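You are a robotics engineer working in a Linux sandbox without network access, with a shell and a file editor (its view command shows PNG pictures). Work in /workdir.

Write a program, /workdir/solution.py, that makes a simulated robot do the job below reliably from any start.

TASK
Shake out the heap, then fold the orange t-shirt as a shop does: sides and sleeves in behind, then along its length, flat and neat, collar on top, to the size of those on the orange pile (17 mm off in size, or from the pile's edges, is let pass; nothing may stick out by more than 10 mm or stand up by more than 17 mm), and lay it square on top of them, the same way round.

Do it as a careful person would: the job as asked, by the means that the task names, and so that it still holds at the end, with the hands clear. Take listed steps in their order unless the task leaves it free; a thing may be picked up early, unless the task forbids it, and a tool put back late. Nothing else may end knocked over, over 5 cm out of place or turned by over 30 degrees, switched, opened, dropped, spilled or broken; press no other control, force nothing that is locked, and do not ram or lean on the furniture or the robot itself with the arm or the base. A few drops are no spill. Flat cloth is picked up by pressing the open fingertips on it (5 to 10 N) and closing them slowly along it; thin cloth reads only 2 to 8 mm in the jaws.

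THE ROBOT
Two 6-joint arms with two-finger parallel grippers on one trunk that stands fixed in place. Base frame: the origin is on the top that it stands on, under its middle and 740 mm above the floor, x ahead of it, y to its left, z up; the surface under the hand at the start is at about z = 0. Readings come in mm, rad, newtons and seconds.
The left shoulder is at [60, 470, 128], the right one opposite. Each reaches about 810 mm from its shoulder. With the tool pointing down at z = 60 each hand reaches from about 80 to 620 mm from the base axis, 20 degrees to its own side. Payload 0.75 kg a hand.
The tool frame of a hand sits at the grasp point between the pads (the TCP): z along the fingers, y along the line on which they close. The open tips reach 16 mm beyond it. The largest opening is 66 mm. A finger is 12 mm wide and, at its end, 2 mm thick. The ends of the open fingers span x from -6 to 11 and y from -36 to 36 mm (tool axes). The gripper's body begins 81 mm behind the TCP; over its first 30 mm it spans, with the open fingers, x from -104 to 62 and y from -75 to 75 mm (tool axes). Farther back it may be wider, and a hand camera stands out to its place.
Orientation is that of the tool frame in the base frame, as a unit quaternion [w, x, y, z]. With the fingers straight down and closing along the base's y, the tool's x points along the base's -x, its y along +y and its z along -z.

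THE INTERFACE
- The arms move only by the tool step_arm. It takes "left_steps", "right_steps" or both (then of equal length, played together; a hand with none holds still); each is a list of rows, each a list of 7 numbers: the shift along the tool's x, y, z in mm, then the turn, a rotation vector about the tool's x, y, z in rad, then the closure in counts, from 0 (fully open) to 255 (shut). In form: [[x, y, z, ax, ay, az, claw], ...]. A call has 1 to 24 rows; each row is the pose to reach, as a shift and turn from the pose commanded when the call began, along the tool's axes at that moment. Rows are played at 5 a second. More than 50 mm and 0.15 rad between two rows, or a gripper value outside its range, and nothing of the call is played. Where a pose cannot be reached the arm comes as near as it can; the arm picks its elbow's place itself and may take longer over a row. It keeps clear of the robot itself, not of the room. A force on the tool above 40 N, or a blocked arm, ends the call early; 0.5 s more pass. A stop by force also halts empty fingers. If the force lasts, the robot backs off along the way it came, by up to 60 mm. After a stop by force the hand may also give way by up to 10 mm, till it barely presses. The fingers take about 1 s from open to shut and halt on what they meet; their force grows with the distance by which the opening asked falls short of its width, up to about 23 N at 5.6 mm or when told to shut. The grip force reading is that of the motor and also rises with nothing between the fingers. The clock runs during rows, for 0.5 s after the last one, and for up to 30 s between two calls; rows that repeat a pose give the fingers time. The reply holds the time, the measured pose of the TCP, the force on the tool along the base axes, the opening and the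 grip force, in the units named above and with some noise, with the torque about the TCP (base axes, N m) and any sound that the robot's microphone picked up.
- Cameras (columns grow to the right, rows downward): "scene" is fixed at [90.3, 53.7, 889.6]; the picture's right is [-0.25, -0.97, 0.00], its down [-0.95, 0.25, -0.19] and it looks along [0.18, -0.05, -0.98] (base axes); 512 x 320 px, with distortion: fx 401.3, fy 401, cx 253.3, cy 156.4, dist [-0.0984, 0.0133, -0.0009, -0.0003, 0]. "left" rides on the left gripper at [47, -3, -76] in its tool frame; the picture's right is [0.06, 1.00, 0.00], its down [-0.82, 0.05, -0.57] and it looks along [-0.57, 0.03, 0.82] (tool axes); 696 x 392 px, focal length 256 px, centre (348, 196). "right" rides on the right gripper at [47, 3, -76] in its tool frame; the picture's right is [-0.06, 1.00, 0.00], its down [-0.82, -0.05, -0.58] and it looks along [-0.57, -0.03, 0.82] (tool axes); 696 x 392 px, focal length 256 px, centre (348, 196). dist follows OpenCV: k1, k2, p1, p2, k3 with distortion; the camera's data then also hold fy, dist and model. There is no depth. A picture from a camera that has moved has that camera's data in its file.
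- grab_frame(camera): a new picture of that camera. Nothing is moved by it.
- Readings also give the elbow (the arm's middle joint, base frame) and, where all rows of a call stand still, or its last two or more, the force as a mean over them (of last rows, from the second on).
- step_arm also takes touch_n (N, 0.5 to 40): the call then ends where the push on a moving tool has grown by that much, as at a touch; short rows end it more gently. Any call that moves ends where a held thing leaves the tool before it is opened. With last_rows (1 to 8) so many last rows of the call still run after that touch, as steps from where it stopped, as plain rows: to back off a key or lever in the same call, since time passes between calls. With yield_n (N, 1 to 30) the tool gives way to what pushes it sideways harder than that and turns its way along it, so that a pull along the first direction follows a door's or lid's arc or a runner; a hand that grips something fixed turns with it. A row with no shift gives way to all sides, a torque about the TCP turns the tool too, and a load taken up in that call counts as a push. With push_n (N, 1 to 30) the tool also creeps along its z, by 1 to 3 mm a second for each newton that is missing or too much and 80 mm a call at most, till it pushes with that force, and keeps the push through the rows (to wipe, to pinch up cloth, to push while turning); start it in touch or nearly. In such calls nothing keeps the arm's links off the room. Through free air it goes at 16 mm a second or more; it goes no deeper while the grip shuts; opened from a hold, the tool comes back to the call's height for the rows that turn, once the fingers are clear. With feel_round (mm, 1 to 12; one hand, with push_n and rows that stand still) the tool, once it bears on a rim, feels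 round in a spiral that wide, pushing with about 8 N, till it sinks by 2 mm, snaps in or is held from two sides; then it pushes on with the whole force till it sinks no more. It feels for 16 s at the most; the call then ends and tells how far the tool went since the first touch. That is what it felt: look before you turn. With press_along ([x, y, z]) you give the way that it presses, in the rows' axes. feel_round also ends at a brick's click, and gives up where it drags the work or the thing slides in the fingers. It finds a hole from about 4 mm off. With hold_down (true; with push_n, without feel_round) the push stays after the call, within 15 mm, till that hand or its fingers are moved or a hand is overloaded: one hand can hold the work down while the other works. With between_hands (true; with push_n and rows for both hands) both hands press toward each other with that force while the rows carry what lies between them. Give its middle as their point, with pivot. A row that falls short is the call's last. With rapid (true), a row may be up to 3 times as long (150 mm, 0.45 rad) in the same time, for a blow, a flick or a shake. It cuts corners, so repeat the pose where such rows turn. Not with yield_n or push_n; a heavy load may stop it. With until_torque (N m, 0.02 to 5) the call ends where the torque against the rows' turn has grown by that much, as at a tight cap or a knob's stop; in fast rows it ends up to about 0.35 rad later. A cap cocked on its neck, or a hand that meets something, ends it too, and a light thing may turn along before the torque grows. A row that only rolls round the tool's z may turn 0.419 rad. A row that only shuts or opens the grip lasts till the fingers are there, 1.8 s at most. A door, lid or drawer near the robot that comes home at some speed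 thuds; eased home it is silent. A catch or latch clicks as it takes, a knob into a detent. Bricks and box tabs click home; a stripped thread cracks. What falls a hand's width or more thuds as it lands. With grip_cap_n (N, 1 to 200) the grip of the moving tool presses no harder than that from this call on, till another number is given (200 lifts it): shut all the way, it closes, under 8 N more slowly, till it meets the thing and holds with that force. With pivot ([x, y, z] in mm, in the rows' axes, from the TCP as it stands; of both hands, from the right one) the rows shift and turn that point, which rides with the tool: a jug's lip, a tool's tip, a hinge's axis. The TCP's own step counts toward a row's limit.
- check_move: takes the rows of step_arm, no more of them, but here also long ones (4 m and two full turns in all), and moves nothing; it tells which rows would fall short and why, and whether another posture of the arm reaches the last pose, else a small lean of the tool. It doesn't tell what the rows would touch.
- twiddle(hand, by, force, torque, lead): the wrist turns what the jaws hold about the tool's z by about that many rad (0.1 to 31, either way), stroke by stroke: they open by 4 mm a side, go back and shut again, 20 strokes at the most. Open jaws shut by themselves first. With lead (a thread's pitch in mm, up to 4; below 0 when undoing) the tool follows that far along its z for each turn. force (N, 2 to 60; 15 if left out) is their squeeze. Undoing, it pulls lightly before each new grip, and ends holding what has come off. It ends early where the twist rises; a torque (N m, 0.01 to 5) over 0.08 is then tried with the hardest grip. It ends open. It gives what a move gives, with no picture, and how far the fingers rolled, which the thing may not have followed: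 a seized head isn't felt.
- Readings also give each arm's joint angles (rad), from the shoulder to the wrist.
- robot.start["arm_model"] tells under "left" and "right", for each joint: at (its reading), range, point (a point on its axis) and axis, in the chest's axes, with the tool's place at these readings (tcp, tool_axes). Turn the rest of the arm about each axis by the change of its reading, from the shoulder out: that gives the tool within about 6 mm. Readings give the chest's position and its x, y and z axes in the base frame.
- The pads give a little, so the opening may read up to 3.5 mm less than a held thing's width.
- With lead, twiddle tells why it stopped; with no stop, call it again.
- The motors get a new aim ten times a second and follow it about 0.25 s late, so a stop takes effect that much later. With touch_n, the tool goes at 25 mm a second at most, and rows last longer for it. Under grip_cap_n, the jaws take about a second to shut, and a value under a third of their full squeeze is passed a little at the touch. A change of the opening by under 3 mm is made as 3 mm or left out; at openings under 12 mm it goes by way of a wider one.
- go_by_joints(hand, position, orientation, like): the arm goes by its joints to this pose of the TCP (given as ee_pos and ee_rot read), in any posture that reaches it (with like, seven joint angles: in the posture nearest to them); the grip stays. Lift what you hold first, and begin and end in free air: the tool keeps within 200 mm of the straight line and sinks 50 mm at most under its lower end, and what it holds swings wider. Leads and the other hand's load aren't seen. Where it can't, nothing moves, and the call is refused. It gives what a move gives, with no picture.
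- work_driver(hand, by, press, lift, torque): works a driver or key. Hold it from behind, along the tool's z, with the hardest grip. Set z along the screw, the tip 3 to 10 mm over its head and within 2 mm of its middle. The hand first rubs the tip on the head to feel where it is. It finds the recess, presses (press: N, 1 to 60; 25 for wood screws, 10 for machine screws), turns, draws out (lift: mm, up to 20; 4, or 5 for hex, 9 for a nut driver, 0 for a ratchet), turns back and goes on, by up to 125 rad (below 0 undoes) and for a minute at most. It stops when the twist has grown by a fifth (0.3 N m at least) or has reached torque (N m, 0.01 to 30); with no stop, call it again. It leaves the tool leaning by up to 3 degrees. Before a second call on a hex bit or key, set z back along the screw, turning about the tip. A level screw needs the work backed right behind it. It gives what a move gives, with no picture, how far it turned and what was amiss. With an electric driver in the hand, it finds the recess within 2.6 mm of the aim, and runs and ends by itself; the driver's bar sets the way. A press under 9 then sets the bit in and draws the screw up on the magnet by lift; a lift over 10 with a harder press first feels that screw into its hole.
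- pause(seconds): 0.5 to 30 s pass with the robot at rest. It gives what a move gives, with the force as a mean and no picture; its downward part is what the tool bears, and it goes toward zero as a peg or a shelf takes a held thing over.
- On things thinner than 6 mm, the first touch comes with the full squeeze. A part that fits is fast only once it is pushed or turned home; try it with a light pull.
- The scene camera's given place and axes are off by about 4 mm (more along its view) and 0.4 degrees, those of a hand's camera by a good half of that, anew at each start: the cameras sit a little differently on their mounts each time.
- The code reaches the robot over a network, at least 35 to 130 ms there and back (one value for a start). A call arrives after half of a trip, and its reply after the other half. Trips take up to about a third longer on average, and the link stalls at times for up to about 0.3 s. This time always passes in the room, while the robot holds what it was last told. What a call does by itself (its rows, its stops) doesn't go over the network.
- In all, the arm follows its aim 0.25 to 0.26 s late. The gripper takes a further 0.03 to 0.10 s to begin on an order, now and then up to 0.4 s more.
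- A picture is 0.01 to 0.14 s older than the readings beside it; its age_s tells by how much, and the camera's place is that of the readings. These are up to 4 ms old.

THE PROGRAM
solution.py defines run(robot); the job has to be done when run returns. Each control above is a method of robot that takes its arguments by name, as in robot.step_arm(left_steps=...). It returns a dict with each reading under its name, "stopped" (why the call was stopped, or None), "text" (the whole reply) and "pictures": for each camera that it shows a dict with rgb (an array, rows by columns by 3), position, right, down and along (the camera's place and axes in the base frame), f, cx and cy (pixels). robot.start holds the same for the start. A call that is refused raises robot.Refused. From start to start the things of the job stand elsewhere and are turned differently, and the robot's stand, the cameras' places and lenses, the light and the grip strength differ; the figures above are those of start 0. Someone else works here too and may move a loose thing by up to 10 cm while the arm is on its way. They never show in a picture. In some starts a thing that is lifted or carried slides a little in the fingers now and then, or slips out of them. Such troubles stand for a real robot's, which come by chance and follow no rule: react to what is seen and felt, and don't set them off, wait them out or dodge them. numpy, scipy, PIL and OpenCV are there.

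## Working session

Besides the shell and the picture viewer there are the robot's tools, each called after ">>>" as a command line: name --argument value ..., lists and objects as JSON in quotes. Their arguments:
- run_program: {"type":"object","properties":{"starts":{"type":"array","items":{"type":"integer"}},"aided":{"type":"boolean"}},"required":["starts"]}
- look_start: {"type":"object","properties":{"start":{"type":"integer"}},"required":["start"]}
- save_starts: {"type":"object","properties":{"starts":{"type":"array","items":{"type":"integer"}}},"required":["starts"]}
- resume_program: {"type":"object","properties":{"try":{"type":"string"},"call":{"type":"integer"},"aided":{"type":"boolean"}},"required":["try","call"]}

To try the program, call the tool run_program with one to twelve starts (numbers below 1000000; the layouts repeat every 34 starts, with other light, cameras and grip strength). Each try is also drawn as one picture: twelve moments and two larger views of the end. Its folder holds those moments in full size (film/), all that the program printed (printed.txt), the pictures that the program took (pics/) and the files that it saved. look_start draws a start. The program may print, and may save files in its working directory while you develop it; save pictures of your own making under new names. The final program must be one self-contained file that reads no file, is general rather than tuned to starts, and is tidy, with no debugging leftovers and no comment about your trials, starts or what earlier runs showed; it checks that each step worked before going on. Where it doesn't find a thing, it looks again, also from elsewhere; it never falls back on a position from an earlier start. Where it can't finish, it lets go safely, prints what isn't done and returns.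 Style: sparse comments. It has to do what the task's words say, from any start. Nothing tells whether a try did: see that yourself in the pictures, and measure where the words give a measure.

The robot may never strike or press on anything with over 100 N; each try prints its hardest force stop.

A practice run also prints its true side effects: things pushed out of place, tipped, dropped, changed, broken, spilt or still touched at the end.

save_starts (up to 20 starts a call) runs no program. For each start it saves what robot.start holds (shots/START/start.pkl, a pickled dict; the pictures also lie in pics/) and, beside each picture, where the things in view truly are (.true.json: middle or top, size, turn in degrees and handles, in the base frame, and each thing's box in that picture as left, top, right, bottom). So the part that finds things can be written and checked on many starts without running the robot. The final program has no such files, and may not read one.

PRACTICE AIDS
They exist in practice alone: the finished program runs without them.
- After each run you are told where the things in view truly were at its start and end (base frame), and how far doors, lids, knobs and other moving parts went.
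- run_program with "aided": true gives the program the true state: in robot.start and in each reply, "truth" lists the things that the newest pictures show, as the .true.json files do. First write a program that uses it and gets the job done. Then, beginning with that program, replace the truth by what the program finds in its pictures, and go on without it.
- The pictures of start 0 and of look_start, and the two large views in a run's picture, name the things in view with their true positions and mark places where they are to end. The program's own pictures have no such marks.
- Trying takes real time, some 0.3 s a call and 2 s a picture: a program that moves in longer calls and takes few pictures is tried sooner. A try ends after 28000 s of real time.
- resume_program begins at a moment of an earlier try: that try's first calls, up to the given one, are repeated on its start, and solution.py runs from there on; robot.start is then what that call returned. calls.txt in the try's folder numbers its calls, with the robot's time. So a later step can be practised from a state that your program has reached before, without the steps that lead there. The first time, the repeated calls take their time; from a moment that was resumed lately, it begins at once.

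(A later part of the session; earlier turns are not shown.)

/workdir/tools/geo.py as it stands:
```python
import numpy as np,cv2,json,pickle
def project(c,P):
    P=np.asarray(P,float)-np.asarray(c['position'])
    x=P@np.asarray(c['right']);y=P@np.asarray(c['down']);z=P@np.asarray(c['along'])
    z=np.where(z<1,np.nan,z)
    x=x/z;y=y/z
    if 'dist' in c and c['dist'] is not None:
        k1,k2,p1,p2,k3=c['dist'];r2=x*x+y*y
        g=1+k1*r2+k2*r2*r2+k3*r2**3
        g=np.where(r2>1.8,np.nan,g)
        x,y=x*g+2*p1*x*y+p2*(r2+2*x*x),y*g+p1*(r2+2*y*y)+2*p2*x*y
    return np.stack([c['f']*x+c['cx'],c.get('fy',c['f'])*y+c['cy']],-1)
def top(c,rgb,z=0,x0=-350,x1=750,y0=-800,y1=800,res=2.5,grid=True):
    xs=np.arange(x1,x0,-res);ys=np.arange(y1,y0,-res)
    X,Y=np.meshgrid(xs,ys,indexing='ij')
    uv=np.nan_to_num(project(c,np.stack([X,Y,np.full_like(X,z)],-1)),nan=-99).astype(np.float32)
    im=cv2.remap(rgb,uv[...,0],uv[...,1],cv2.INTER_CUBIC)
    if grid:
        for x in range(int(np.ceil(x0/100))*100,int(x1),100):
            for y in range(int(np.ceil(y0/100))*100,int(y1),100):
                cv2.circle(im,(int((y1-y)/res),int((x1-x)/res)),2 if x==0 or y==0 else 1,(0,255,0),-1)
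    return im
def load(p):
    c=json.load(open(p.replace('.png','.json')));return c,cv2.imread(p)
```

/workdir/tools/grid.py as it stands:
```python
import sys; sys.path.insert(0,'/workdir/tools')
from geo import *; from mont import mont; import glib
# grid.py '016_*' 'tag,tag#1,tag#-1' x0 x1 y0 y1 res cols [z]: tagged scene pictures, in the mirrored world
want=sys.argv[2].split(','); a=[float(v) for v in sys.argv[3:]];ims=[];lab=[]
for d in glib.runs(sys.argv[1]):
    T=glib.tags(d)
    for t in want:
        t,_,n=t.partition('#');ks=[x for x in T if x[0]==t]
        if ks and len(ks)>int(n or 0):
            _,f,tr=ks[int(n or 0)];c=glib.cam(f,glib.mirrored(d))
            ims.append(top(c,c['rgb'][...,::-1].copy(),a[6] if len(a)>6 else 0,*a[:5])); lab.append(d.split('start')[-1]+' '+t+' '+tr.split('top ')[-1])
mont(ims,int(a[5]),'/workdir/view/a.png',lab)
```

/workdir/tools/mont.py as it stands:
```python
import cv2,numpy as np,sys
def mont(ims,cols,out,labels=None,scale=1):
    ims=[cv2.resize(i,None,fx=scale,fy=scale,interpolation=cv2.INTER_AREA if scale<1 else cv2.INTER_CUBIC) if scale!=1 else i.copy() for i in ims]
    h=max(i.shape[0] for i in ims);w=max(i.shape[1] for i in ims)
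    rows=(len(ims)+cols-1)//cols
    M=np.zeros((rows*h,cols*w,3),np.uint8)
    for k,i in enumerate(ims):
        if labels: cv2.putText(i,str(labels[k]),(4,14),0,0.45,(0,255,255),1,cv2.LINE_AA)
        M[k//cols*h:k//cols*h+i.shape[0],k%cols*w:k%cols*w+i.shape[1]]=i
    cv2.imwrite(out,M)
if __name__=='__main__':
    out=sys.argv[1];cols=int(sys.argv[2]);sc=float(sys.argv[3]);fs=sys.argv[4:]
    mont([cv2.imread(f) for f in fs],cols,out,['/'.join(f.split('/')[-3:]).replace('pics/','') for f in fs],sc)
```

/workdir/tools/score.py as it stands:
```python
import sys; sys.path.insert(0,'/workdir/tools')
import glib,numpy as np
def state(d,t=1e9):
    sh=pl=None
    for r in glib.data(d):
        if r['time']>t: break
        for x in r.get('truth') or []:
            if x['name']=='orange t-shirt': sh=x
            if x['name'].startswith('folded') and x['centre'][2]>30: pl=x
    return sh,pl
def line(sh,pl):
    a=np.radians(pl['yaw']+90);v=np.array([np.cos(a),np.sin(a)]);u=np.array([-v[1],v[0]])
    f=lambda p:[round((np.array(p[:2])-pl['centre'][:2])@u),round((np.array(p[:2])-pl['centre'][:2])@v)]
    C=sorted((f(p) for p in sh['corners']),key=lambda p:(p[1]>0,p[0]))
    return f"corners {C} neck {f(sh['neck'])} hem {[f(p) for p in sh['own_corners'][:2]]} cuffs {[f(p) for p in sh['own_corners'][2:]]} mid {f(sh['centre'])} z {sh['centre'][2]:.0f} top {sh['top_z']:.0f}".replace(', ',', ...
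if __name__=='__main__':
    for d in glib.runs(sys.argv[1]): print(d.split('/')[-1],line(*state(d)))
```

>>> run_program --starts '[578,579,581,583,586,588,590,595,597,599,602,609]' --aided true

```text
start 578: the program ran to its end; ended at 210 s after 135 calls; force stops 0; side effects: none; picture: runs/031_start578/film.png
truly, at the start (base frame, mm): orange t-shirt middle [296.0, 53.0, 32.0], its own corners (two of the hem, then the upper outer ends) [[225.0, 17.0, 1.0], [288.0, 54.0, 1.0], [382.0, -17.0, 1.0], [214.0, 101.0, 1.0]], the middle of its top edge [382.0, 68.0, 5.0], 21% lying open; folded orange t-shirt middle [99.0, -257.0, 39.0], turned -95.0 degrees; folded orange t-shirt middle [109.0, -259.0, 18.0], turned -98.0 degrees; shirt board middle [96.0, -252.0, 4.0], turned -97.0 degrees
truly, at the end (base frame, mm): orange t-shirt middle [91.0, -263.0, 61.0], its own corners (two of the hem, then the upper outer ends) [[186.0, -251.0, 57.0], [177.0, -325.0, 59.0], [106.0, -240.0, 59.0], [101.0, -310.0, 70.0]], the middle of its top edge [199.0, -276.0, 54.0], 27% lying open; folded orange t-shirt middle [98.0, -257.0, 39.0], turned -96.0 degrees; folded orange t-shirt middle [109.0, -259.0, 18.0], turned -98.0 degrees; shirt board middle [96.0, -252.0, 4.0], turned -97.0 degrees

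start 579: the program ran to its end; ended at 248 s after 154 calls; force stops 0; side effects: none; picture: runs/031_start579/film.png
truly, at the start (base frame, mm): orange t-shirt middle [114.0, 34.0, 32.0], its own corners (two of the hem, then the upper outer ends) [[191.0, 15.0, 1.0], [119.0, 29.0, 1.0], [94.0, 143.0, 1.0], [145.0, -56.0, 1.0]], the middle of its top edge [39.0, 80.0, 5.0], 21% lying open; folded orange t-shirt middle [345.0, 298.0, 39.0], turned 71.0 degrees; folded orange t-shirt middle [335.0, 295.0, 18.0], turned 69.0 degrees; shirt board middle [346.0, 292.0, 4.0], turned 70.0 degrees
truly, at the end (base frame, mm): orange t-shirt middle [355.0, 297.0, 61.0], its own corners (two of the hem, then the upper outer ends) [[218.0, 321.0, 50.0], [253.0, 387.0, 54.0], [318.0, 264.0, 66.0], [386.0, 314.0, 56.0]], the middle of its top edge [280.0, 306.0, 65.0], 30% lying open; folded orange t-shirt middle [347.0, 293.0, 39.0], turned 69.0 degrees; folded orange t-shirt middle [335.0, 295.0, 18.0], turned 69.0 degrees; shirt board middle [346.0, 292.0, 4.0], turned 70.0 degrees

start 581: the program ran to its end; ended at 200 s after 133 calls; force stops 0; side effects: none; picture: runs/031_start581/film.png
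truly, at the start (base frame, mm): orange t-shirt middle [390.0, 28.0, 32.0], its own corners (two of the hem, then the upper outer ends) [[313.0, 4.0, 1.0], [382.0, 29.0, 1.0], [462.0, -57.0, 1.0], [317.0, 89.0, 1.0]], the middle of its top edge [477.0, 26.0, 5.0], 21% lying open; folded orange t-shirt middle [150.0, -202.0, 39.0], turned -83.0 degrees; folded orange t-shirt middle [162.0, -193.0, 18.0], turned -85.0 degrees; shirt board middle [147.0, -198.0, 4.0], turned -84.0 degrees
truly, at the end (base frame, mm): orange t-shirt middle [145.0, -192.0, 60.0], its own corners (two of the hem, then the upper outer ends) [[261.0, -121.0, 56.0], [252.0, -238.0, 61.0], [142.0, -153.0, 56.0], [153.0, -229.0, 70.0]], the middle of its top edge [243.0, -191.0, 56.0], 29% lying open; folded orange t-shirt middle [150.0, -202.0, 39.0], turned -83.0 degrees; folded orange t-shirt middle [162.0, -193.0, 18.0], turned -85.0 degrees

start 583: the program ran to its end; ended at 246 s after 150 calls; force stops 0; side effects: none; picture: runs/031_start583/film.png
truly, at the start (base frame, mm): orange t-shirt middle [167.0, -41.0, 32.0], its own corners (two of the hem, then the upper outer ends) [[244.0, -19.0, 1.0], [175.0, -43.0, 1.0], [98.0, 46.0, 1.0], [238.0, -104.0, 1.0]], the middle of its top edge [80.0, -36.0, 5.0], 21% lying open; folded orange t-shirt middle [341.0, 236.0, 39.0], turned 116.0 degrees; folded orange t-shirt middle [334.0, 231.0, 18.0], turned 113.0 degrees; shirt board middle [346.0, 233.0, 4.0], turned 114.0 degrees
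truly, at the end (base frame, mm): orange t-shirt middle [353.0, 232.0, 62.0], its own corners (two of the hem, then the upper outer ends) [[270.0, 150.0, 60.0], [223.0, 244.0, 54.0], [333.0, 178.0, 63.0], [369.0, 258.0, 62.0]], the middle of its top edge [277.0, 180.0, 66.0], 28% lying open; folded orange t-shirt middle [347.0, 234.0, 39.0], turned 109.0 degrees; folded orange t-shirt middle [335.0, 228.0, 18.0], turned 111.0 degrees; shirt board middle [346.0, 233.0, 4.0], turned 114.0 degrees

start 586: the program ran to its end; ended at 215 s after 138 calls; force stops 0; side effects: none; picture: runs/031_start586/film.png
truly, at the start (base frame, mm): orange t-shirt middle [235.0, 5.0, 32.0], its own corners (two of the hem, then the upper outer ends) [[155.0, 9.0, 1.0], [228.0, 9.0, 1.0], [274.0, -99.0, 1.0], [188.0, 87.0, 1.0]], the middle of its top edge [316.0, -26.0, 5.0], 21% lying open; folded orange t-shirt middle [-19.0, -229.0, 39.0], turned -90.0 degrees; folded orange t-shirt middle [-9.0, -226.0, 18.0], turned -92.0 degrees
truly, at the end (base frame, mm): orange t-shirt middle [-13.0, -209.0, 62.0], its own corners (two of the hem, then the upper outer ends) [[74.0, -153.0, 60.0], [62.0, -244.0, 60.0], [0.0, -228.0, 62.0], [29.0, -216.0, 62.0]], the middle of its top edge [92.0, -190.0, 52.0], 29% lying open

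start 588: the program ran to its end; ended at 225 s after 134 calls; force stops 0; side effects: none; picture: runs/031_start588/film.png
truly, at the start (base frame, mm): orange t-shirt middle [407.0, 89.0, 32.0], its own corners (two of the hem, then the upper outer ends) [[328.0, 75.0, 1.0], [400.0, 91.0, 1.0], [468.0, -4.0, 1.0], [343.0, 159.0, 1.0]], the middle of its top edge [493.0, 76.0, 5.0], 20% lying open; folded orange t-shirt middle [120.0, -252.0, 39.0], turned -94.0 degrees; folded orange t-shirt middle [130.0, -253.0, 18.0], turned -96.0 degrees; shirt board middle [118.0, -247.0, 4.0], turned -95.0 degrees
truly, at the end (base frame, mm): orange t-shirt middle [128.0, -253.0, 61.0], its own corners (two of the hem, then the upper outer ends) [[229.0, -239.0, 56.0], [199.0, -309.0, 59.0], [162.0, -236.0, 58.0], [150.0, -307.0, 66.0]], the middle of its top edge [238.0, -270.0, 48.0], 28% lying open; folded orange t-shirt middle [120.0, -253.0, 39.0], turned -95.0 degrees; folded orange t-shirt middle [130.0, -253.0, 18.0], turned -96.0 degrees; shirt board middle [118.0, -247.0, 4.0], turned -95.0 degrees

start 590: the program ran to its end; ended at 246 s after 150 calls; force stops 0; side effects: none; picture: runs/031_start590/film.png
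truly, at the start (base frame, mm): orange t-shirt middle [171.0, -88.0, 32.0], its own corners (two of the hem, then the upper outer ends) [[251.0, -87.0, 1.0], [177.0, -92.0, 1.0], [126.0, 13.0, 1.0], [223.0, -168.0, 1.0]], the middle of its top edge [87.0, -62.0, 5.0], 21% lying open; folded orange t-shirt middle [321.0, 253.0, 39.0], turned 95.0 degrees; folded orange t-shirt middle [309.0, 246.0, 18.0], turned 93.0 degrees; shirt board middle [325.0, 249.0, 4.0], turned 94.0 degrees
truly, at the end (base frame, mm): orange t-shirt middle [326.0, 245.0, 64.0], its own corners (two of the hem, then the upper outer ends) [[227.0, 216.0, 60.0], [216.0, 292.0, 53.0], [317.0, 194.0, 72.0], [332.0, 276.0, 61.0]], the middle of its top edge [224.0, 219.0, 64.0], 25% lying open; folded orange t-shirt middle [330.0, 254.0, 39.0], turned 90.0 degrees; folded orange t-shirt middle [310.0, 246.0, 18.0], turned 93.0 degrees; shirt board middle [325.0, 249.0, 4.0], turned 94.0 degrees

start 595: the program ran to its end; ended at 221 s after 136 calls; force stops 0; side effects: none; picture: runs/031_start595/film.png
truly, at the start (base frame, mm): orange t-shirt middle [349.0, 67.0, 32.0], its own corners (two of the hem, then the upper outer ends) [[276.0, 35.0, 1.0], [342.0, 68.0, 1.0], [431.0, -9.0, 1.0], [270.0, 119.0, 1.0]], the middle of its top edge [436.0, 75.0, 5.0], 21% lying open; folded orange t-shirt middle [164.0, -237.0, 39.0], turned -116.0 degrees; folded orange t-shirt middle [173.0, -233.0, 18.0], turned -118.0 degrees; shirt board middle [164.0, -232.0, 4.0], turned -117.0 degrees
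truly, at the end (base frame, mm): orange t-shirt middle [161.0, -230.0, 61.0], its own corners (two of the hem, then the upper outer ends) [[278.0, -235.0, 60.0], [207.0, -327.0, 57.0], [175.0, -227.0, 55.0], [157.0, -275.0, 74.0]], the middle of its top edge [261.0, -272.0, 56.0], 28% lying open; folded orange t-shirt middle [163.0, -237.0, 39.0], turned -116.0 degrees; folded orange t-shirt middle [173.0, -233.0, 18.0], turned -118.0 degrees; shirt board middle [164.0, -232.0, 4.0], turned -117.0 degrees

start 597: the program ran to its end; ended at 272 s after 172 calls; force stops 0; side effects: none; picture: runs/031_start597/film.png
truly, at the start (base frame, mm): orange t-shirt middle [263.0, 126.0, 32.0], its own corners (two of the hem, then the upper outer ends) [[192.0, 90.0, 1.0], [255.0, 126.0, 1.0], [348.0, 54.0, 1.0], [182.0, 175.0, 1.0]], the middle of its top edge [349.0, 138.0, 5.0], 20% lying open
truly, at the end (base frame, mm): orange t-shirt middle [7.0, -220.0, 60.0], its own corners (two of the hem, then the upper outer ends) [[120.0, -183.0, 48.0], [114.0, -259.0, 58.0], [11.0, -203.0, 54.0], [34.0, -253.0, 63.0]], the middle of its top edge [97.0, -217.0, 58.0], 28% lying open

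start 599: the program ran to its end; ended at 250 s after 169 calls; force stops 0; side effects: shirt is still touched; picture: runs/031_start599/film.png
truly, at the start (base frame, mm): orange t-shirt middle [126.0, 94.0, 32.0], its own corners (two of the hem, then the upper outer ends) [[205.0, 107.0, 1.0], [133.0, 92.0, 1.0], [66.0, 188.0, 1.0], [190.0, 24.0, 1.0]], the middle of its top edge [40.0, 108.0, 5.0], 21% lying open; folded orange t-shirt middle [309.0, 376.0, 39.0], turned 110.0 degrees; folded orange t-shirt middle [301.0, 367.0, 18.0], turned 108.0 degrees; shirt board middle [314.0, 373.0, 4.0], turned 109.0 degrees
truly, at the end (base frame, mm): orange t-shirt middle [276.0, 364.0, 61.0], its own corners (two of the hem, then the upper outer ends) [[183.0, 326.0, 29.0], [176.0, 406.0, 38.0], [258.0, 310.0, 73.0], [308.0, 385.0, 61.0]], the middle of its top edge [184.0, 332.0, 40.0], 26% lying open; folded orange t-shirt middle [311.0, 381.0, 39.0], turned 108.0 degrees; folded orange t-shirt middle [301.0, 367.0, 18.0], turned 107.0 degrees; shirt board middle [314.0, 373.0, 4.0], turned 109.0 degrees

start 602: the program ran to its end; ended at 276 s after 160 calls; force stops 0; side effects: none; picture: runs/031_start602/film.png
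truly, at the start (base frame, mm): orange t-shirt middle [156.0, 54.0, 32.0], its own corners (two of the hem, then the upper outer ends) [[76.0, 49.0, 1.0], [149.0, 58.0, 1.0], [206.0, -45.0, 1.0], [100.0, 131.0, 1.0]], the middle of its top edge [240.0, 32.0, 5.0], 21% lying open
truly, at the end (base frame, mm): orange t-shirt middle [-70.0, -253.0, 59.0], its own corners (two of the hem, then the upper outer ends) [[30.0, -193.0, 26.0], [43.0, -284.0, 44.0], [-70.0, -209.0, 57.0], [-54.0, -304.0, 71.0]], the middle of its top edge [26.0, -264.0, 51.0], 28% lying open

start 609: the program ran to its end; ended at 208 s after 134 calls; force stops 0; side effects: none; picture: runs/031_start609/film.png
truly, at the start (base frame, mm): orange t-shirt middle [377.0, 81.0, 32.0], its own corners (two of the hem, then the upper outer ends) [[298.0, 89.0, 1.0], [371.0, 85.0, 1.0], [410.0, -25.0, 1.0], [335.0, 166.0, 1.0]], the middle of its top edge [457.0, 45.0, 5.0], 21% lying open; folded orange t-shirt middle [199.0, -218.0, 39.0], turned -71.0 degrees; folded orange t-shirt middle [207.0, -208.0, 18.0], turned -74.0 degrees; shirt board middle [194.0, -215.0, 4.0], turned -72.0 degrees
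truly, at the end (base frame, mm): orange t-shirt middle [193.0, -212.0, 60.0], its own corners (two of the hem, then the upper outer ends) [[276.0, -150.0, 58.0], [284.0, -298.0, 56.0], [204.0, -258.0, 61.0], [214.0, -226.0, 63.0]], the middle of its top edge [310.0, -173.0, 49.0], 32% lying open; folded orange t-shirt middle [199.0, -219.0, 39.0], turned -71.0 degrees; folded orange t-shirt middle [207.0, -208.0, 18.0], turned -74.0 degrees; shirt board middle [194.0, -215.0, 4.0], turned -72.0 degrees
```

```bash
cd /workdir; python3 tools/score.py '031_*'; python3 tools/grid.py '031_*' 'strip,dragged,rolling,folded,stack' 60 600 -480 380 1.8 8
```

```text
031_start578 corners [[-95,-91],[86,-104],[-102,89],[94,88]] neck [-8,102] hem [[15,87],[-59,86]] cuffs [[18,6],[-52,9]] mid [-7,-6] z 61 top 86
031_start579 corners [[-97,-97],[83,-96],[-100,122],[74,136]] neck [12,67] hem [[20,130],[-54,121]] cuffs [[37,17],[-34,-29]] mid [-7,-6] z 61 top 85
031_start581 corners [[-79,-95],[113,-86],[-98,98],[99,116]] neck [0,94] hem [[67,120],[-48,97]] cuffs [[50,-2],[-27,0]] mid [11,-4] z 60 top 84
031_start583 corners [[-99,-63],[78,-109],[-92,117],[97,102]] neck [28,84] hem [[54,100],[-50,114]] cuffs [[48,31],[-16,-29]] mid [4,-5] z 62 top 91
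031_start586 corners [[-78,-84],[109,-89],[-78,106],[125,105]] neck [37,114] hem [[74,96],[-16,83]] cuffs [[1,21],[12,50]] mid [20,8] z 62 top 84
031_start588 corners [[-78,-98],[91,-82],[-100,93],[85,120]] neck [-7,119] hem [[23,107],[-49,84]] cuffs [[21,40],[-51,35]] mid [1,8] z 61 top 86
031_start590 corners [[-95,-68],[62,-101],[-76,122],[91,102]] neck [35,106] hem [[38,103],[-38,114]] cuffs [[60,13],[-22,-2]] mid [9,4] z 64 top 93
031_start595 corners [[-76,-101],[104,-95],[-107,75],[105,100]] neck [12,103] hem [[52,102],[-62,79]] cuffs [[14,6],[-37,11]] mid [5,-5] z 61 top 86
031_start597 corners [[-85,-85],[99,-84],[-96,113],[89,131]] neck [-2,98] hem [[29,125],[-46,111]] cuffs [[21,14],[-32,32]] mid [4,8] z 60 top 84
031_start599 corners [[-80,-62],[102,-37],[-103,117],[78,137]] neck [7,136] hem [[13,139],[-65,121]] cuffs [[51,72],[-5,2]] mid [5,39] z 61 top 87
031_start602 corners [[-88,-71],[93,-42],[-103,125],[81,157]] neck [-47,124] hem [[21,146],[-70,135]] cuffs [[31,46],[-65,37]] mid [-11,34] z 59 top 85
031_start609 corners [[-83,-116],[117,-81],[-90,85],[101,114]] neck [7,120] hem [[40,95],[-102,55]] cuffs [[-39,-8],[-12,12]] mid [9,-3] z 60 top 86
```

View /workdir/view/a.png

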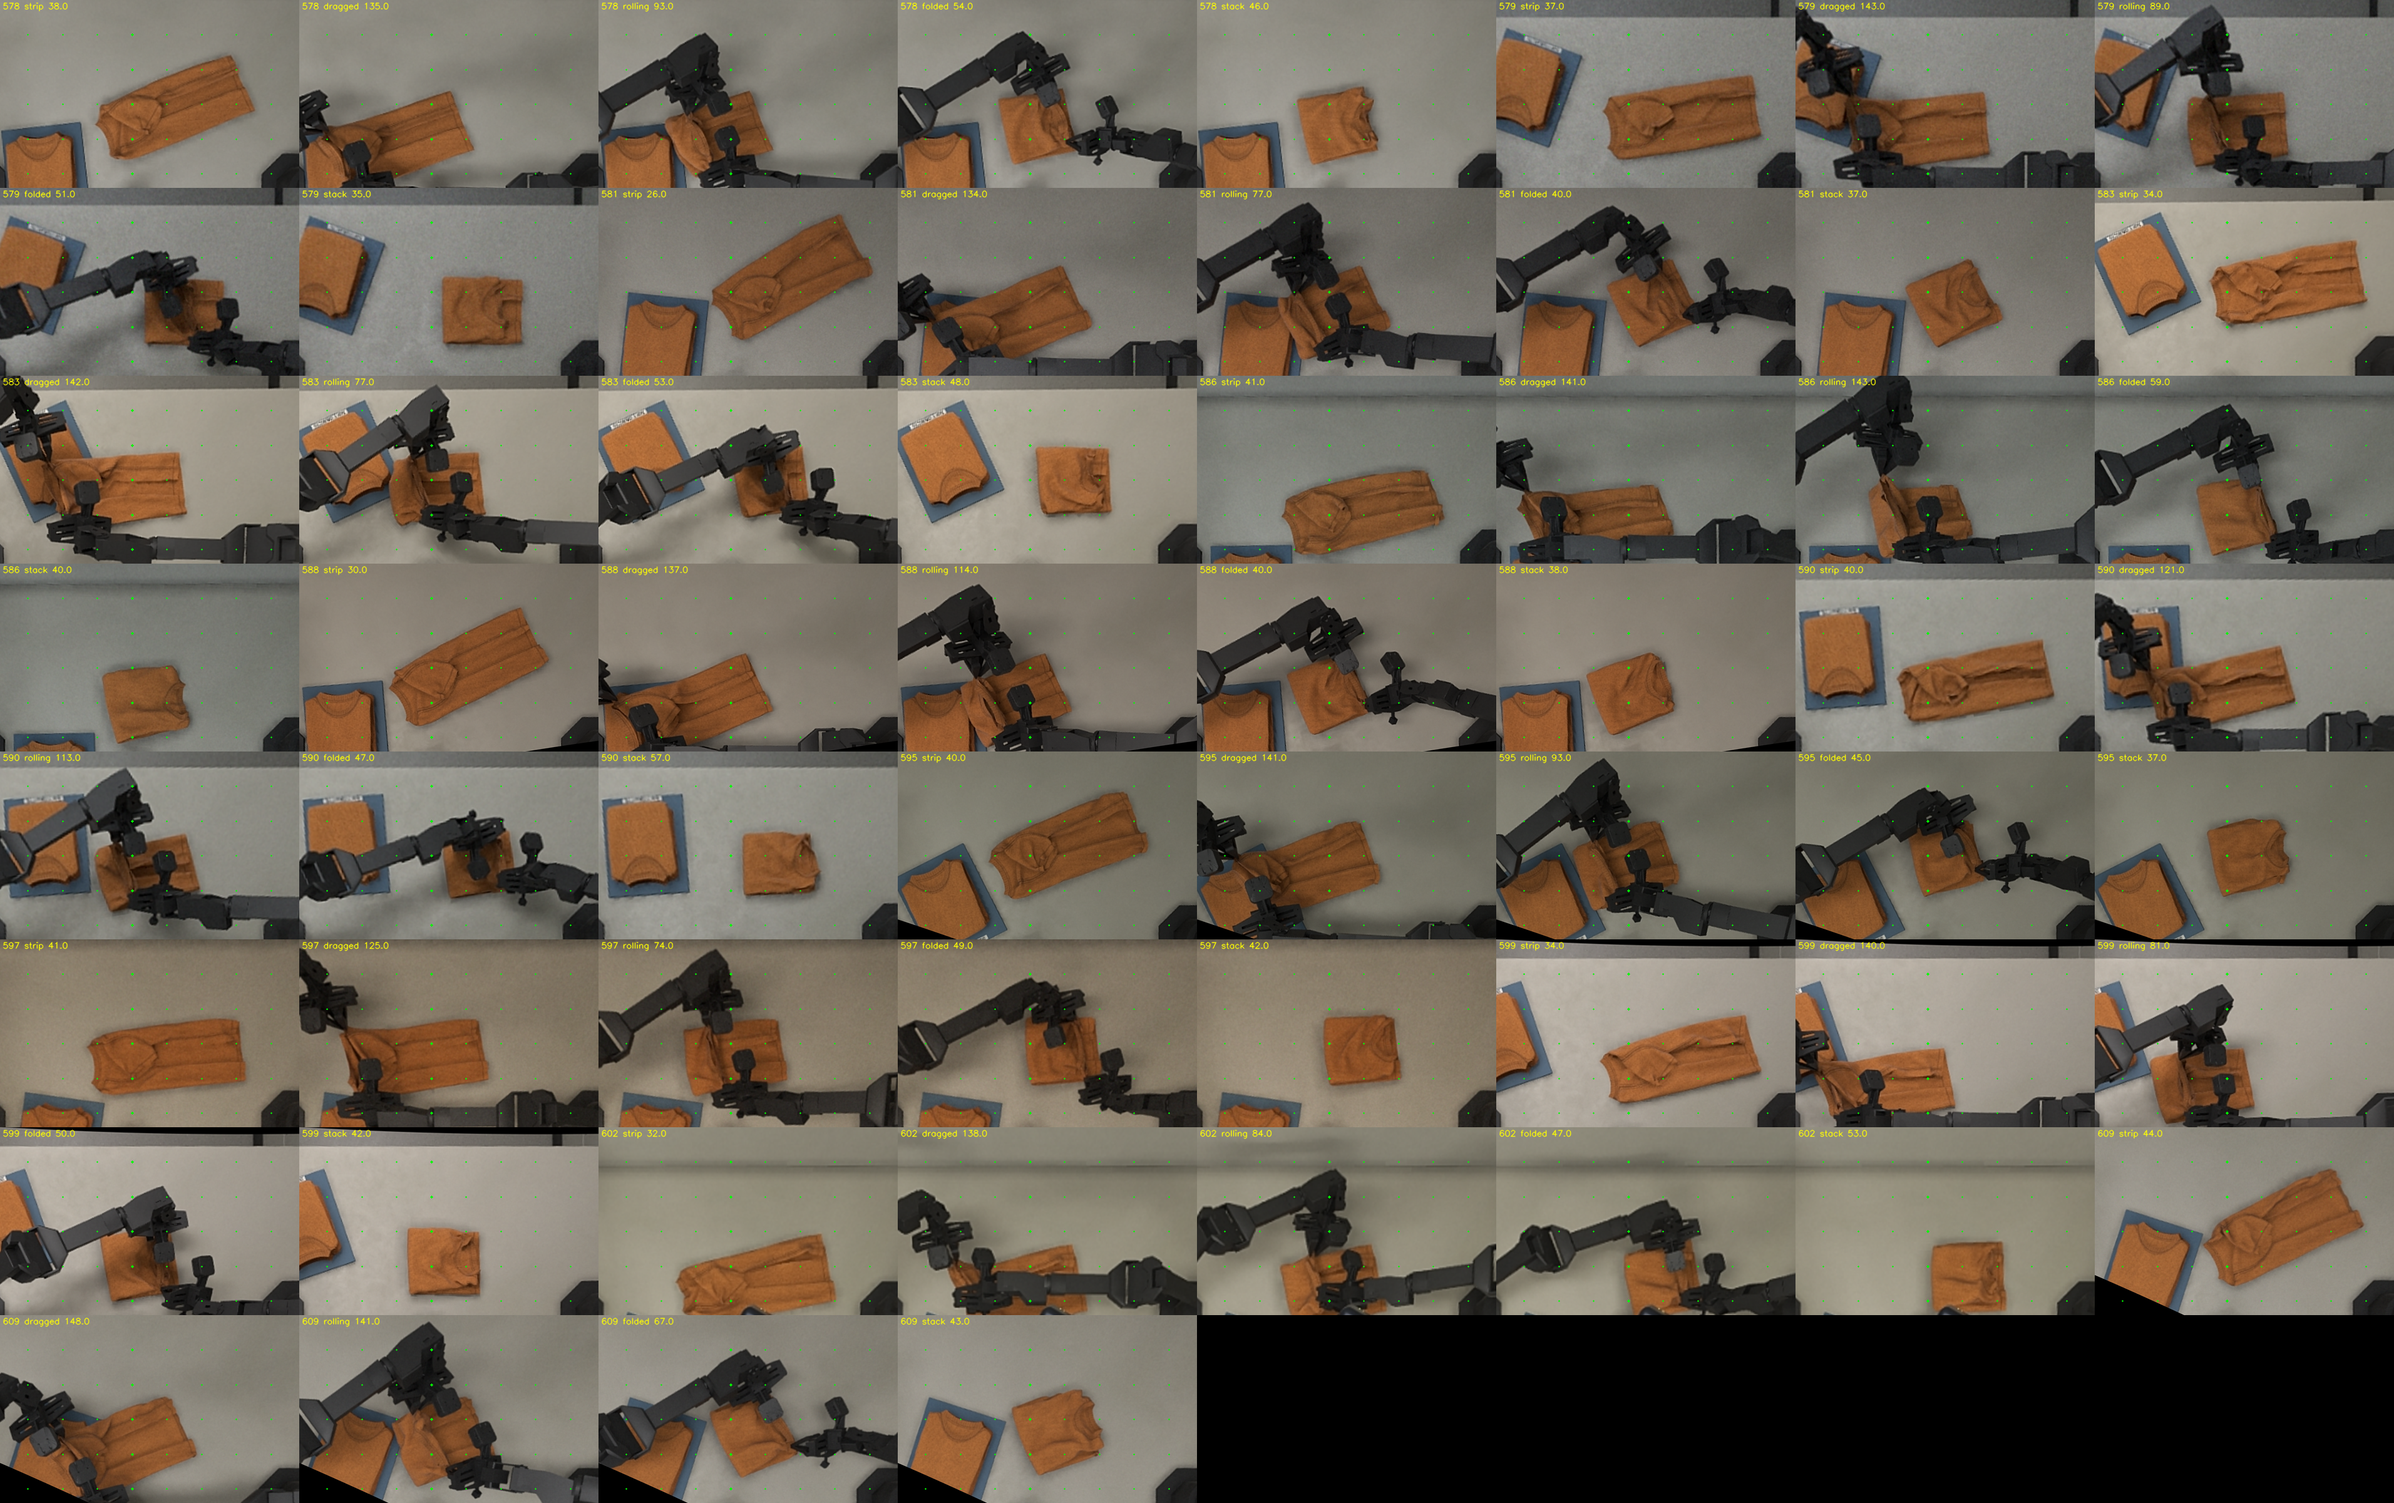

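```bash
cd /workdir; python3 tools/endv.py '031_*' 'towing,landed,laid,over' 8; for d in runs/031_*; do echo $d $(grep -h "^VAR" $d/log.txt | grep -o "'crab': [0-9.]*\|'low': [0-9]*" | tr '\n' ' '); grep -h "^size\|^steer\|^over\|^tow run\|^last stop\|TROUBLE\|^pile \|^moved\|^held\|^drag" $d/log.txt | cut -c1-150; done
```

```text
runs/031_start578 'crab': 0.35 'low': 70
pile hand [106. 255.] 0.045 scene [ 98. 250.] 0.094 0.98
size 429 180 stray 3 2 [ 367. -312.] 0.39
drag 230 cost 47
held [[388.0, 67.0], [394.0, -68.0]]
moved [250. -12.] -0.019
size 209 182 stray 3 4 [219.  73.] -2.95
pile now [ 98. 249.] 0.094 0.98
last stop 0.0 0.66
tow run 25 lead 140 axle 160.0 via [60  0] cost 92 strain 22 askew 0.0 radius 66
held [[20.0, -66.0], [23.0, 73.0]] sides [ 93. -92.]
steer [ 81. -30.] front [-14.   2.] tail -9 sag [ 2. 22.]
steer [42.  0.] front [3. 3.] tail -5 sag [ 1. 28.]
steer [25. -0.] front [11.  4.] tail 0 sag [ 4. 28.]
over [ 5. -6. -6. -6.]
runs/031_start579 'crab': 0.35 'low': 70
pile hand [341. 298.] 2.771 scene [346. 292.] 2.809 1.0
size 432 182 stray 2 2 [ 292. -363.] 0.16
drag 170 cost 44
held [[396.0, 72.0], [403.0, -72.0]]
moved [201. -17.] -0.045
size 224 185 stray 0 4 [245. -32.] 3.12
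pile now [346. 292.] 2.809 1.0
last stop 0.0 0.66
tow run 75 lead 140 axle 96.0 via [-180   60] cost 131 strain 24 askew 0.0 radius 81
held [[23.0, 64.0], [17.0, -71.0]] sides [ 93. -93.]
steer [93. -0.] front [-22.  -7.] tail -34 sag [ 0. 13.]
steer [50. -0.] front [-7.  2.] tail -14 sag [1. 1.]
steer [25.  0.] front [ 3. -0.] tail -4 sag [ 1. -4.]
over [ 2. 15. 12. -4.]
runs/031_start581 'crab': 0.35 'low': 55
pile hand [135. 189.] -0.167 scene [145. 196.] -0.125 0.89
size 435 186 stray 4 16 [ 444. -348.] 0.53
drag 250 cost 43
held [[400.0, 68.0], [404.0, -69.0]]
moved [266. -16.] -0.068
size 217 191 stray 2 2 [225.  23.] -2.74
pile now [146. 196.] -0.125 0.9
last stop 0.0 0.66
tow run 25 lead 140 axle 160.0 via [  0 -60] cost 81 strain 10 askew 0.0 radius 67
held [[19.0, -69.0], [21.0, 73.0]] sides [ 96. -95.]
steer [ 73. -27.] front [-28. -14.] tail -7 sag [4. 4.]
steer [42. -0.] front [-1. -7.] tail 4 sag [ 5. 22.]
steer [25. -0.] front [ 4. -1.] tail 7 sag [ 4. 27.]
over [ 6.  6. 23. -8.]
runs/031_start583 'crab': 0.35 'low': 55
pile hand [344. 228.] -2.763 scene [349. 239.] -2.695 1.0
size 423 179 stray 5 2 [ 361. -375.] 0.2
drag 230 cost 52
held [[389.0, 68.0], [388.0, -63.0]]
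moved [244. -20.] -0.068
size 201 185 stray 0 0 [295. -23.] -3.13
pile now [349. 239.] -2.692 1.0
last stop 0.0 0.66
tow run 50 lead 140 axle 160.0 via [   0 -120] cost 72 strain 11 askew 0.0 radius 97
held [[26.0, 65.0], [19.0, -71.0]] sides [ 93. -92.]
steer [85. 15.] front [-9.  4.] tail 1 sag [ 5. 16.]
steer [50. -0.] front [ 4. -5.] tail -9 sag [ 4. 24.]
steer [25. -0.] front [ 7. -4.] tail -13 sag [3. 7.]
over [12. -3.  9. -1.]
runs/031_start586 'crab': 0.35 'low': 100
pile hand [-26. 206.] 0.0 scene [-30. 224.] 0.004 1.0
size 437 181 stray 4 5 [ 256. -303.] 0.22
drag 170 cost 49
held [[399.0, 65.0], [403.0, -71.0]]
moved [201.   8.] 0.015
size 223 189 stray 7 3 [181.  68.] -2.97
pile now [-30. 224.] 0.004 1.0
last stop 0.0 0.66
tow run 50 lead 140 axle 160.0 via [60  0] cost 68 strain 14 askew 0.0 radius 103
held [[23.0, -71.0], [23.0, 81.0]] sides [ 99. -97.]
steer [91. -5.] front [-25. -10.] tail 6 sag [ 5. 13.]
steer [50. -0.] front [-4. -3.] tail 11 sag [ 6. 21.]
steer [25.  0.] front [8. 1.] tail 9 sag [ 6. 23.]
over [-10.   4.  26.  -7.]
runs/031_start588 'crab': 0.2 'low': 100
pile hand [117. 256.] 0.015 scene [114. 246.] 0.071 1.0
size 432 181 stray 2 1 [ 394. -289.] 0.48
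drag 230 cost 42
held [[390.0, 67.0], [398.0, -68.0]]
moved [247. -20.] -0.045
size 214 182 stray 4 2 [192.  88.] -2.8
pile now [114. 246.] 0.071 0.99
last stop 0.0 0.66
tow run 50 lead 60 axle 96.0 via [  0 -60] cost 123 strain 20 askew 0.0 radius 73
held [[23.0, -65.0], [23.0, 73.0]] sides [ 95. -92.]
steer [ 74. -39.] front [-18.  -8.] tail 9 sag [ 3. 32.]
steer [50. -0.] front [-7. -5.] tail 3 sag [ 4. 24.]
steer [25. -0.] front [3. 2.] tail -13 sag [ 3. 19.]
over [15. 13. 10. -7.]
runs/031_start590 'crab': 0.2 'low': 100
pile hand [329. 248.] -3.027 scene [325. 246.] -3.053 1.0
size 423 168 stray 2 1 [ 298. -342.] 0.2
drag 150 cost 49
held [[402.0, 67.0], [398.0, -65.0]]
moved [169.  16.] 0.03
size 213 172 stray 0 0 [271. -35.] -3.09
pile now [326. 246.] -3.053 1.0
last stop 0.0 0.66
tow run 25 lead 140 axle 160.0 via [-180    0] cost 106 strain 25 askew 0.0 radius 37
held [[13.0, 58.0], [18.0, -65.0]] sides [ 86. -86.]
steer [80. 32.] front [-15.  -1.] tail 17 sag [-2. 12.]
steer [43.  2.] front [ 5. -4.] tail 9 sag [-4. 20.]
steer [25. -0.] front [-2. -2.] tail -4 sag [-5.  3.]
over [-1. -6. -2.  2.]
runs/031_start595 'crab': 0.35 'low': 70
pile hand [146. 196.] 0.452 scene [157. 231.] 0.456 0.79
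size 429 183 stray 4 7 [ 405. -300.] 0.38
drag 170 cost 41
held [[393.0, 64.0], [395.0, -72.0]]
moved [205. -11.] -0.023
size 218 195 stray 1 1 [275.  38.] -2.9
pile now [157. 231.] 0.456 0.79
last stop 0.0 0.66
tow run 25 lead 140 axle 160.0 via [180 120] cost 114 strain 24 askew 0.0 radius 40
held [[25.0, -70.0], [23.0, 75.0]] sides [ 94. -96.]
steer [ 83. -16.] front [-23.  -3.] tail 1 sag [ 6. 27.]
steer [43.  0.] front [ 3. -2.] tail 12 sag [ 2. 27.]
steer [25. -0.] front [9. 1.] tail 6 sag [ 6. 28.]
over [13. -0. 13. -8.]
runs/031_start597 'crab': 0.2 'low': 55
pile hand [  6. 232.] -0.125 scene [  7. 214.] -0.152 1.0
size 433 181 stray 1 2 [ 285. -311.] 0.11
drag 150 cost 44
held [[398.0, 68.0], [400.0, -71.0]]
moved [164.  20.] 0.049
size 210 185 stray 2 2 [274.  12.] -3.08
pile now [  4. 218.] -0.114 1.0
pile hand [  2. 236.] -0.088 scene [  4. 218.] -0.107 1.0
last stop 0.0 0.66
tow run 75 lead 140 axle 160.0 via [  60 -120] cost 63 strain 10 askew 0.0 radius 103
held [[23.0, -69.0], [25.0, 73.0]] sides [ 95. -94.]
steer [93. -6.] front [-12.   1.] tail -5 sag [ 1. 18.]
steer [50.  0.] front [-1.  1.] tail 4 sag [ 3. 17.]
steer [25.  0.] front [ 3. -3.] tail 7 sag [ 3. -1.]
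over [ 5.  8. 11. -6.]
runs/031_start599 'crab': 0.35 'low': 70
pile hand [310. 364.] -2.729 scene [308. 373.] -2.793 1.0
size 428 172 stray 3 4 [ 305. -348.] 0.26
drag 270 cost 53
held [[401.0, 65.0], [393.0, -61.0]]
moved [304. -18.] -0.086
size 202 185 stray 1 1 [212.  68.] -3.14
pile now [308. 373.] -2.797 1.0
last stop 80.0 0.66
tow run 50 lead 140 axle 96.0 via [   0 -120] cost 103 strain 20 askew 0.0 radius 127
held [[28.0, 69.0], [19.0, -70.0]] sides [ 92. -93.]
steer [155. -40.] front [-33.  -9.] tail 0 sag [-2. 13.]
steer [113. -49.] front [-7. -5.] tail -1 sag [-4.  5.]
steer [ 88. -49.] front [ 3. -4.] tail -4 sag [-0. -2.]
over [ 4. 27. 16. -5.]
runs/031_start602 'crab': 0.35 'low': 70
pile hand [-104.  250.] -0.342 scene [-100.  234.] -0.338 1.0
size 430 184 stray 6 4 [ 196. -278.] 0.21
drag 110 cost 100
held [[398.0, 75.0], [395.0, -55.0]]
moved [139.  -1.] -0.019
size 207 191 stray 3 2 [158. -10.] -3.07
pile now [-104.  239.] -0.312 1.0
pile hand [-108.  256.] -0.315 scene [-104.  239.] -0.308 1.0
last stop 80.0 0.33
tow run 200 lead 140 axle 160.0 via [  0 -60] cost 48 strain 0 askew 0.0 radius 56
held [[29.0, -70.0], [24.0, 69.0]] sides [ 94. -96.]
steer [176.  26.] front [-22.   4.] tail 8 sag [-2. -1.]
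steer [126.  26.] front [1. 3.] tail -1 sag [-1.  2.]
steer [101.  26.] front [ 1. -1.] tail 4 sag [0. 1.]
over [35. 22. -4.  7.]
runs/031_start609 'crab': 0.35 'low': 100
pile hand [209. 234.] -0.327 scene [193. 224.] -0.323 0.7
size 425 193 stray 3 4 [ 401. -335.] 0.47
drag 210 cost 43
held [[365.0, 66.0], [387.0, -74.0]]
moved [229. -12.] -0.049
size 222 202 stray 3 3 [234.  24.] -2.85
pile now [193. 224.] -0.327 0.7
last stop 0.0 0.66
tow run 25 lead 140 axle 160.0 via [  0 -60] cost 79 strain 17 askew 0.0 radius 77
held [[19.0, -76.0], [22.0, 81.0]] sides [ 103. -102.]
steer [ 83. -34.] front [-13.  -2.] tail 23 sag [ 2. 20.]
steer [42. -0.] front [ 2. -3.] tail 16 sag [ 4. 27.]
steer [25. -0.] front [9. 1.] tail 4 sag [ 2. 23.]
over [11.  9. 26.  4.]
```

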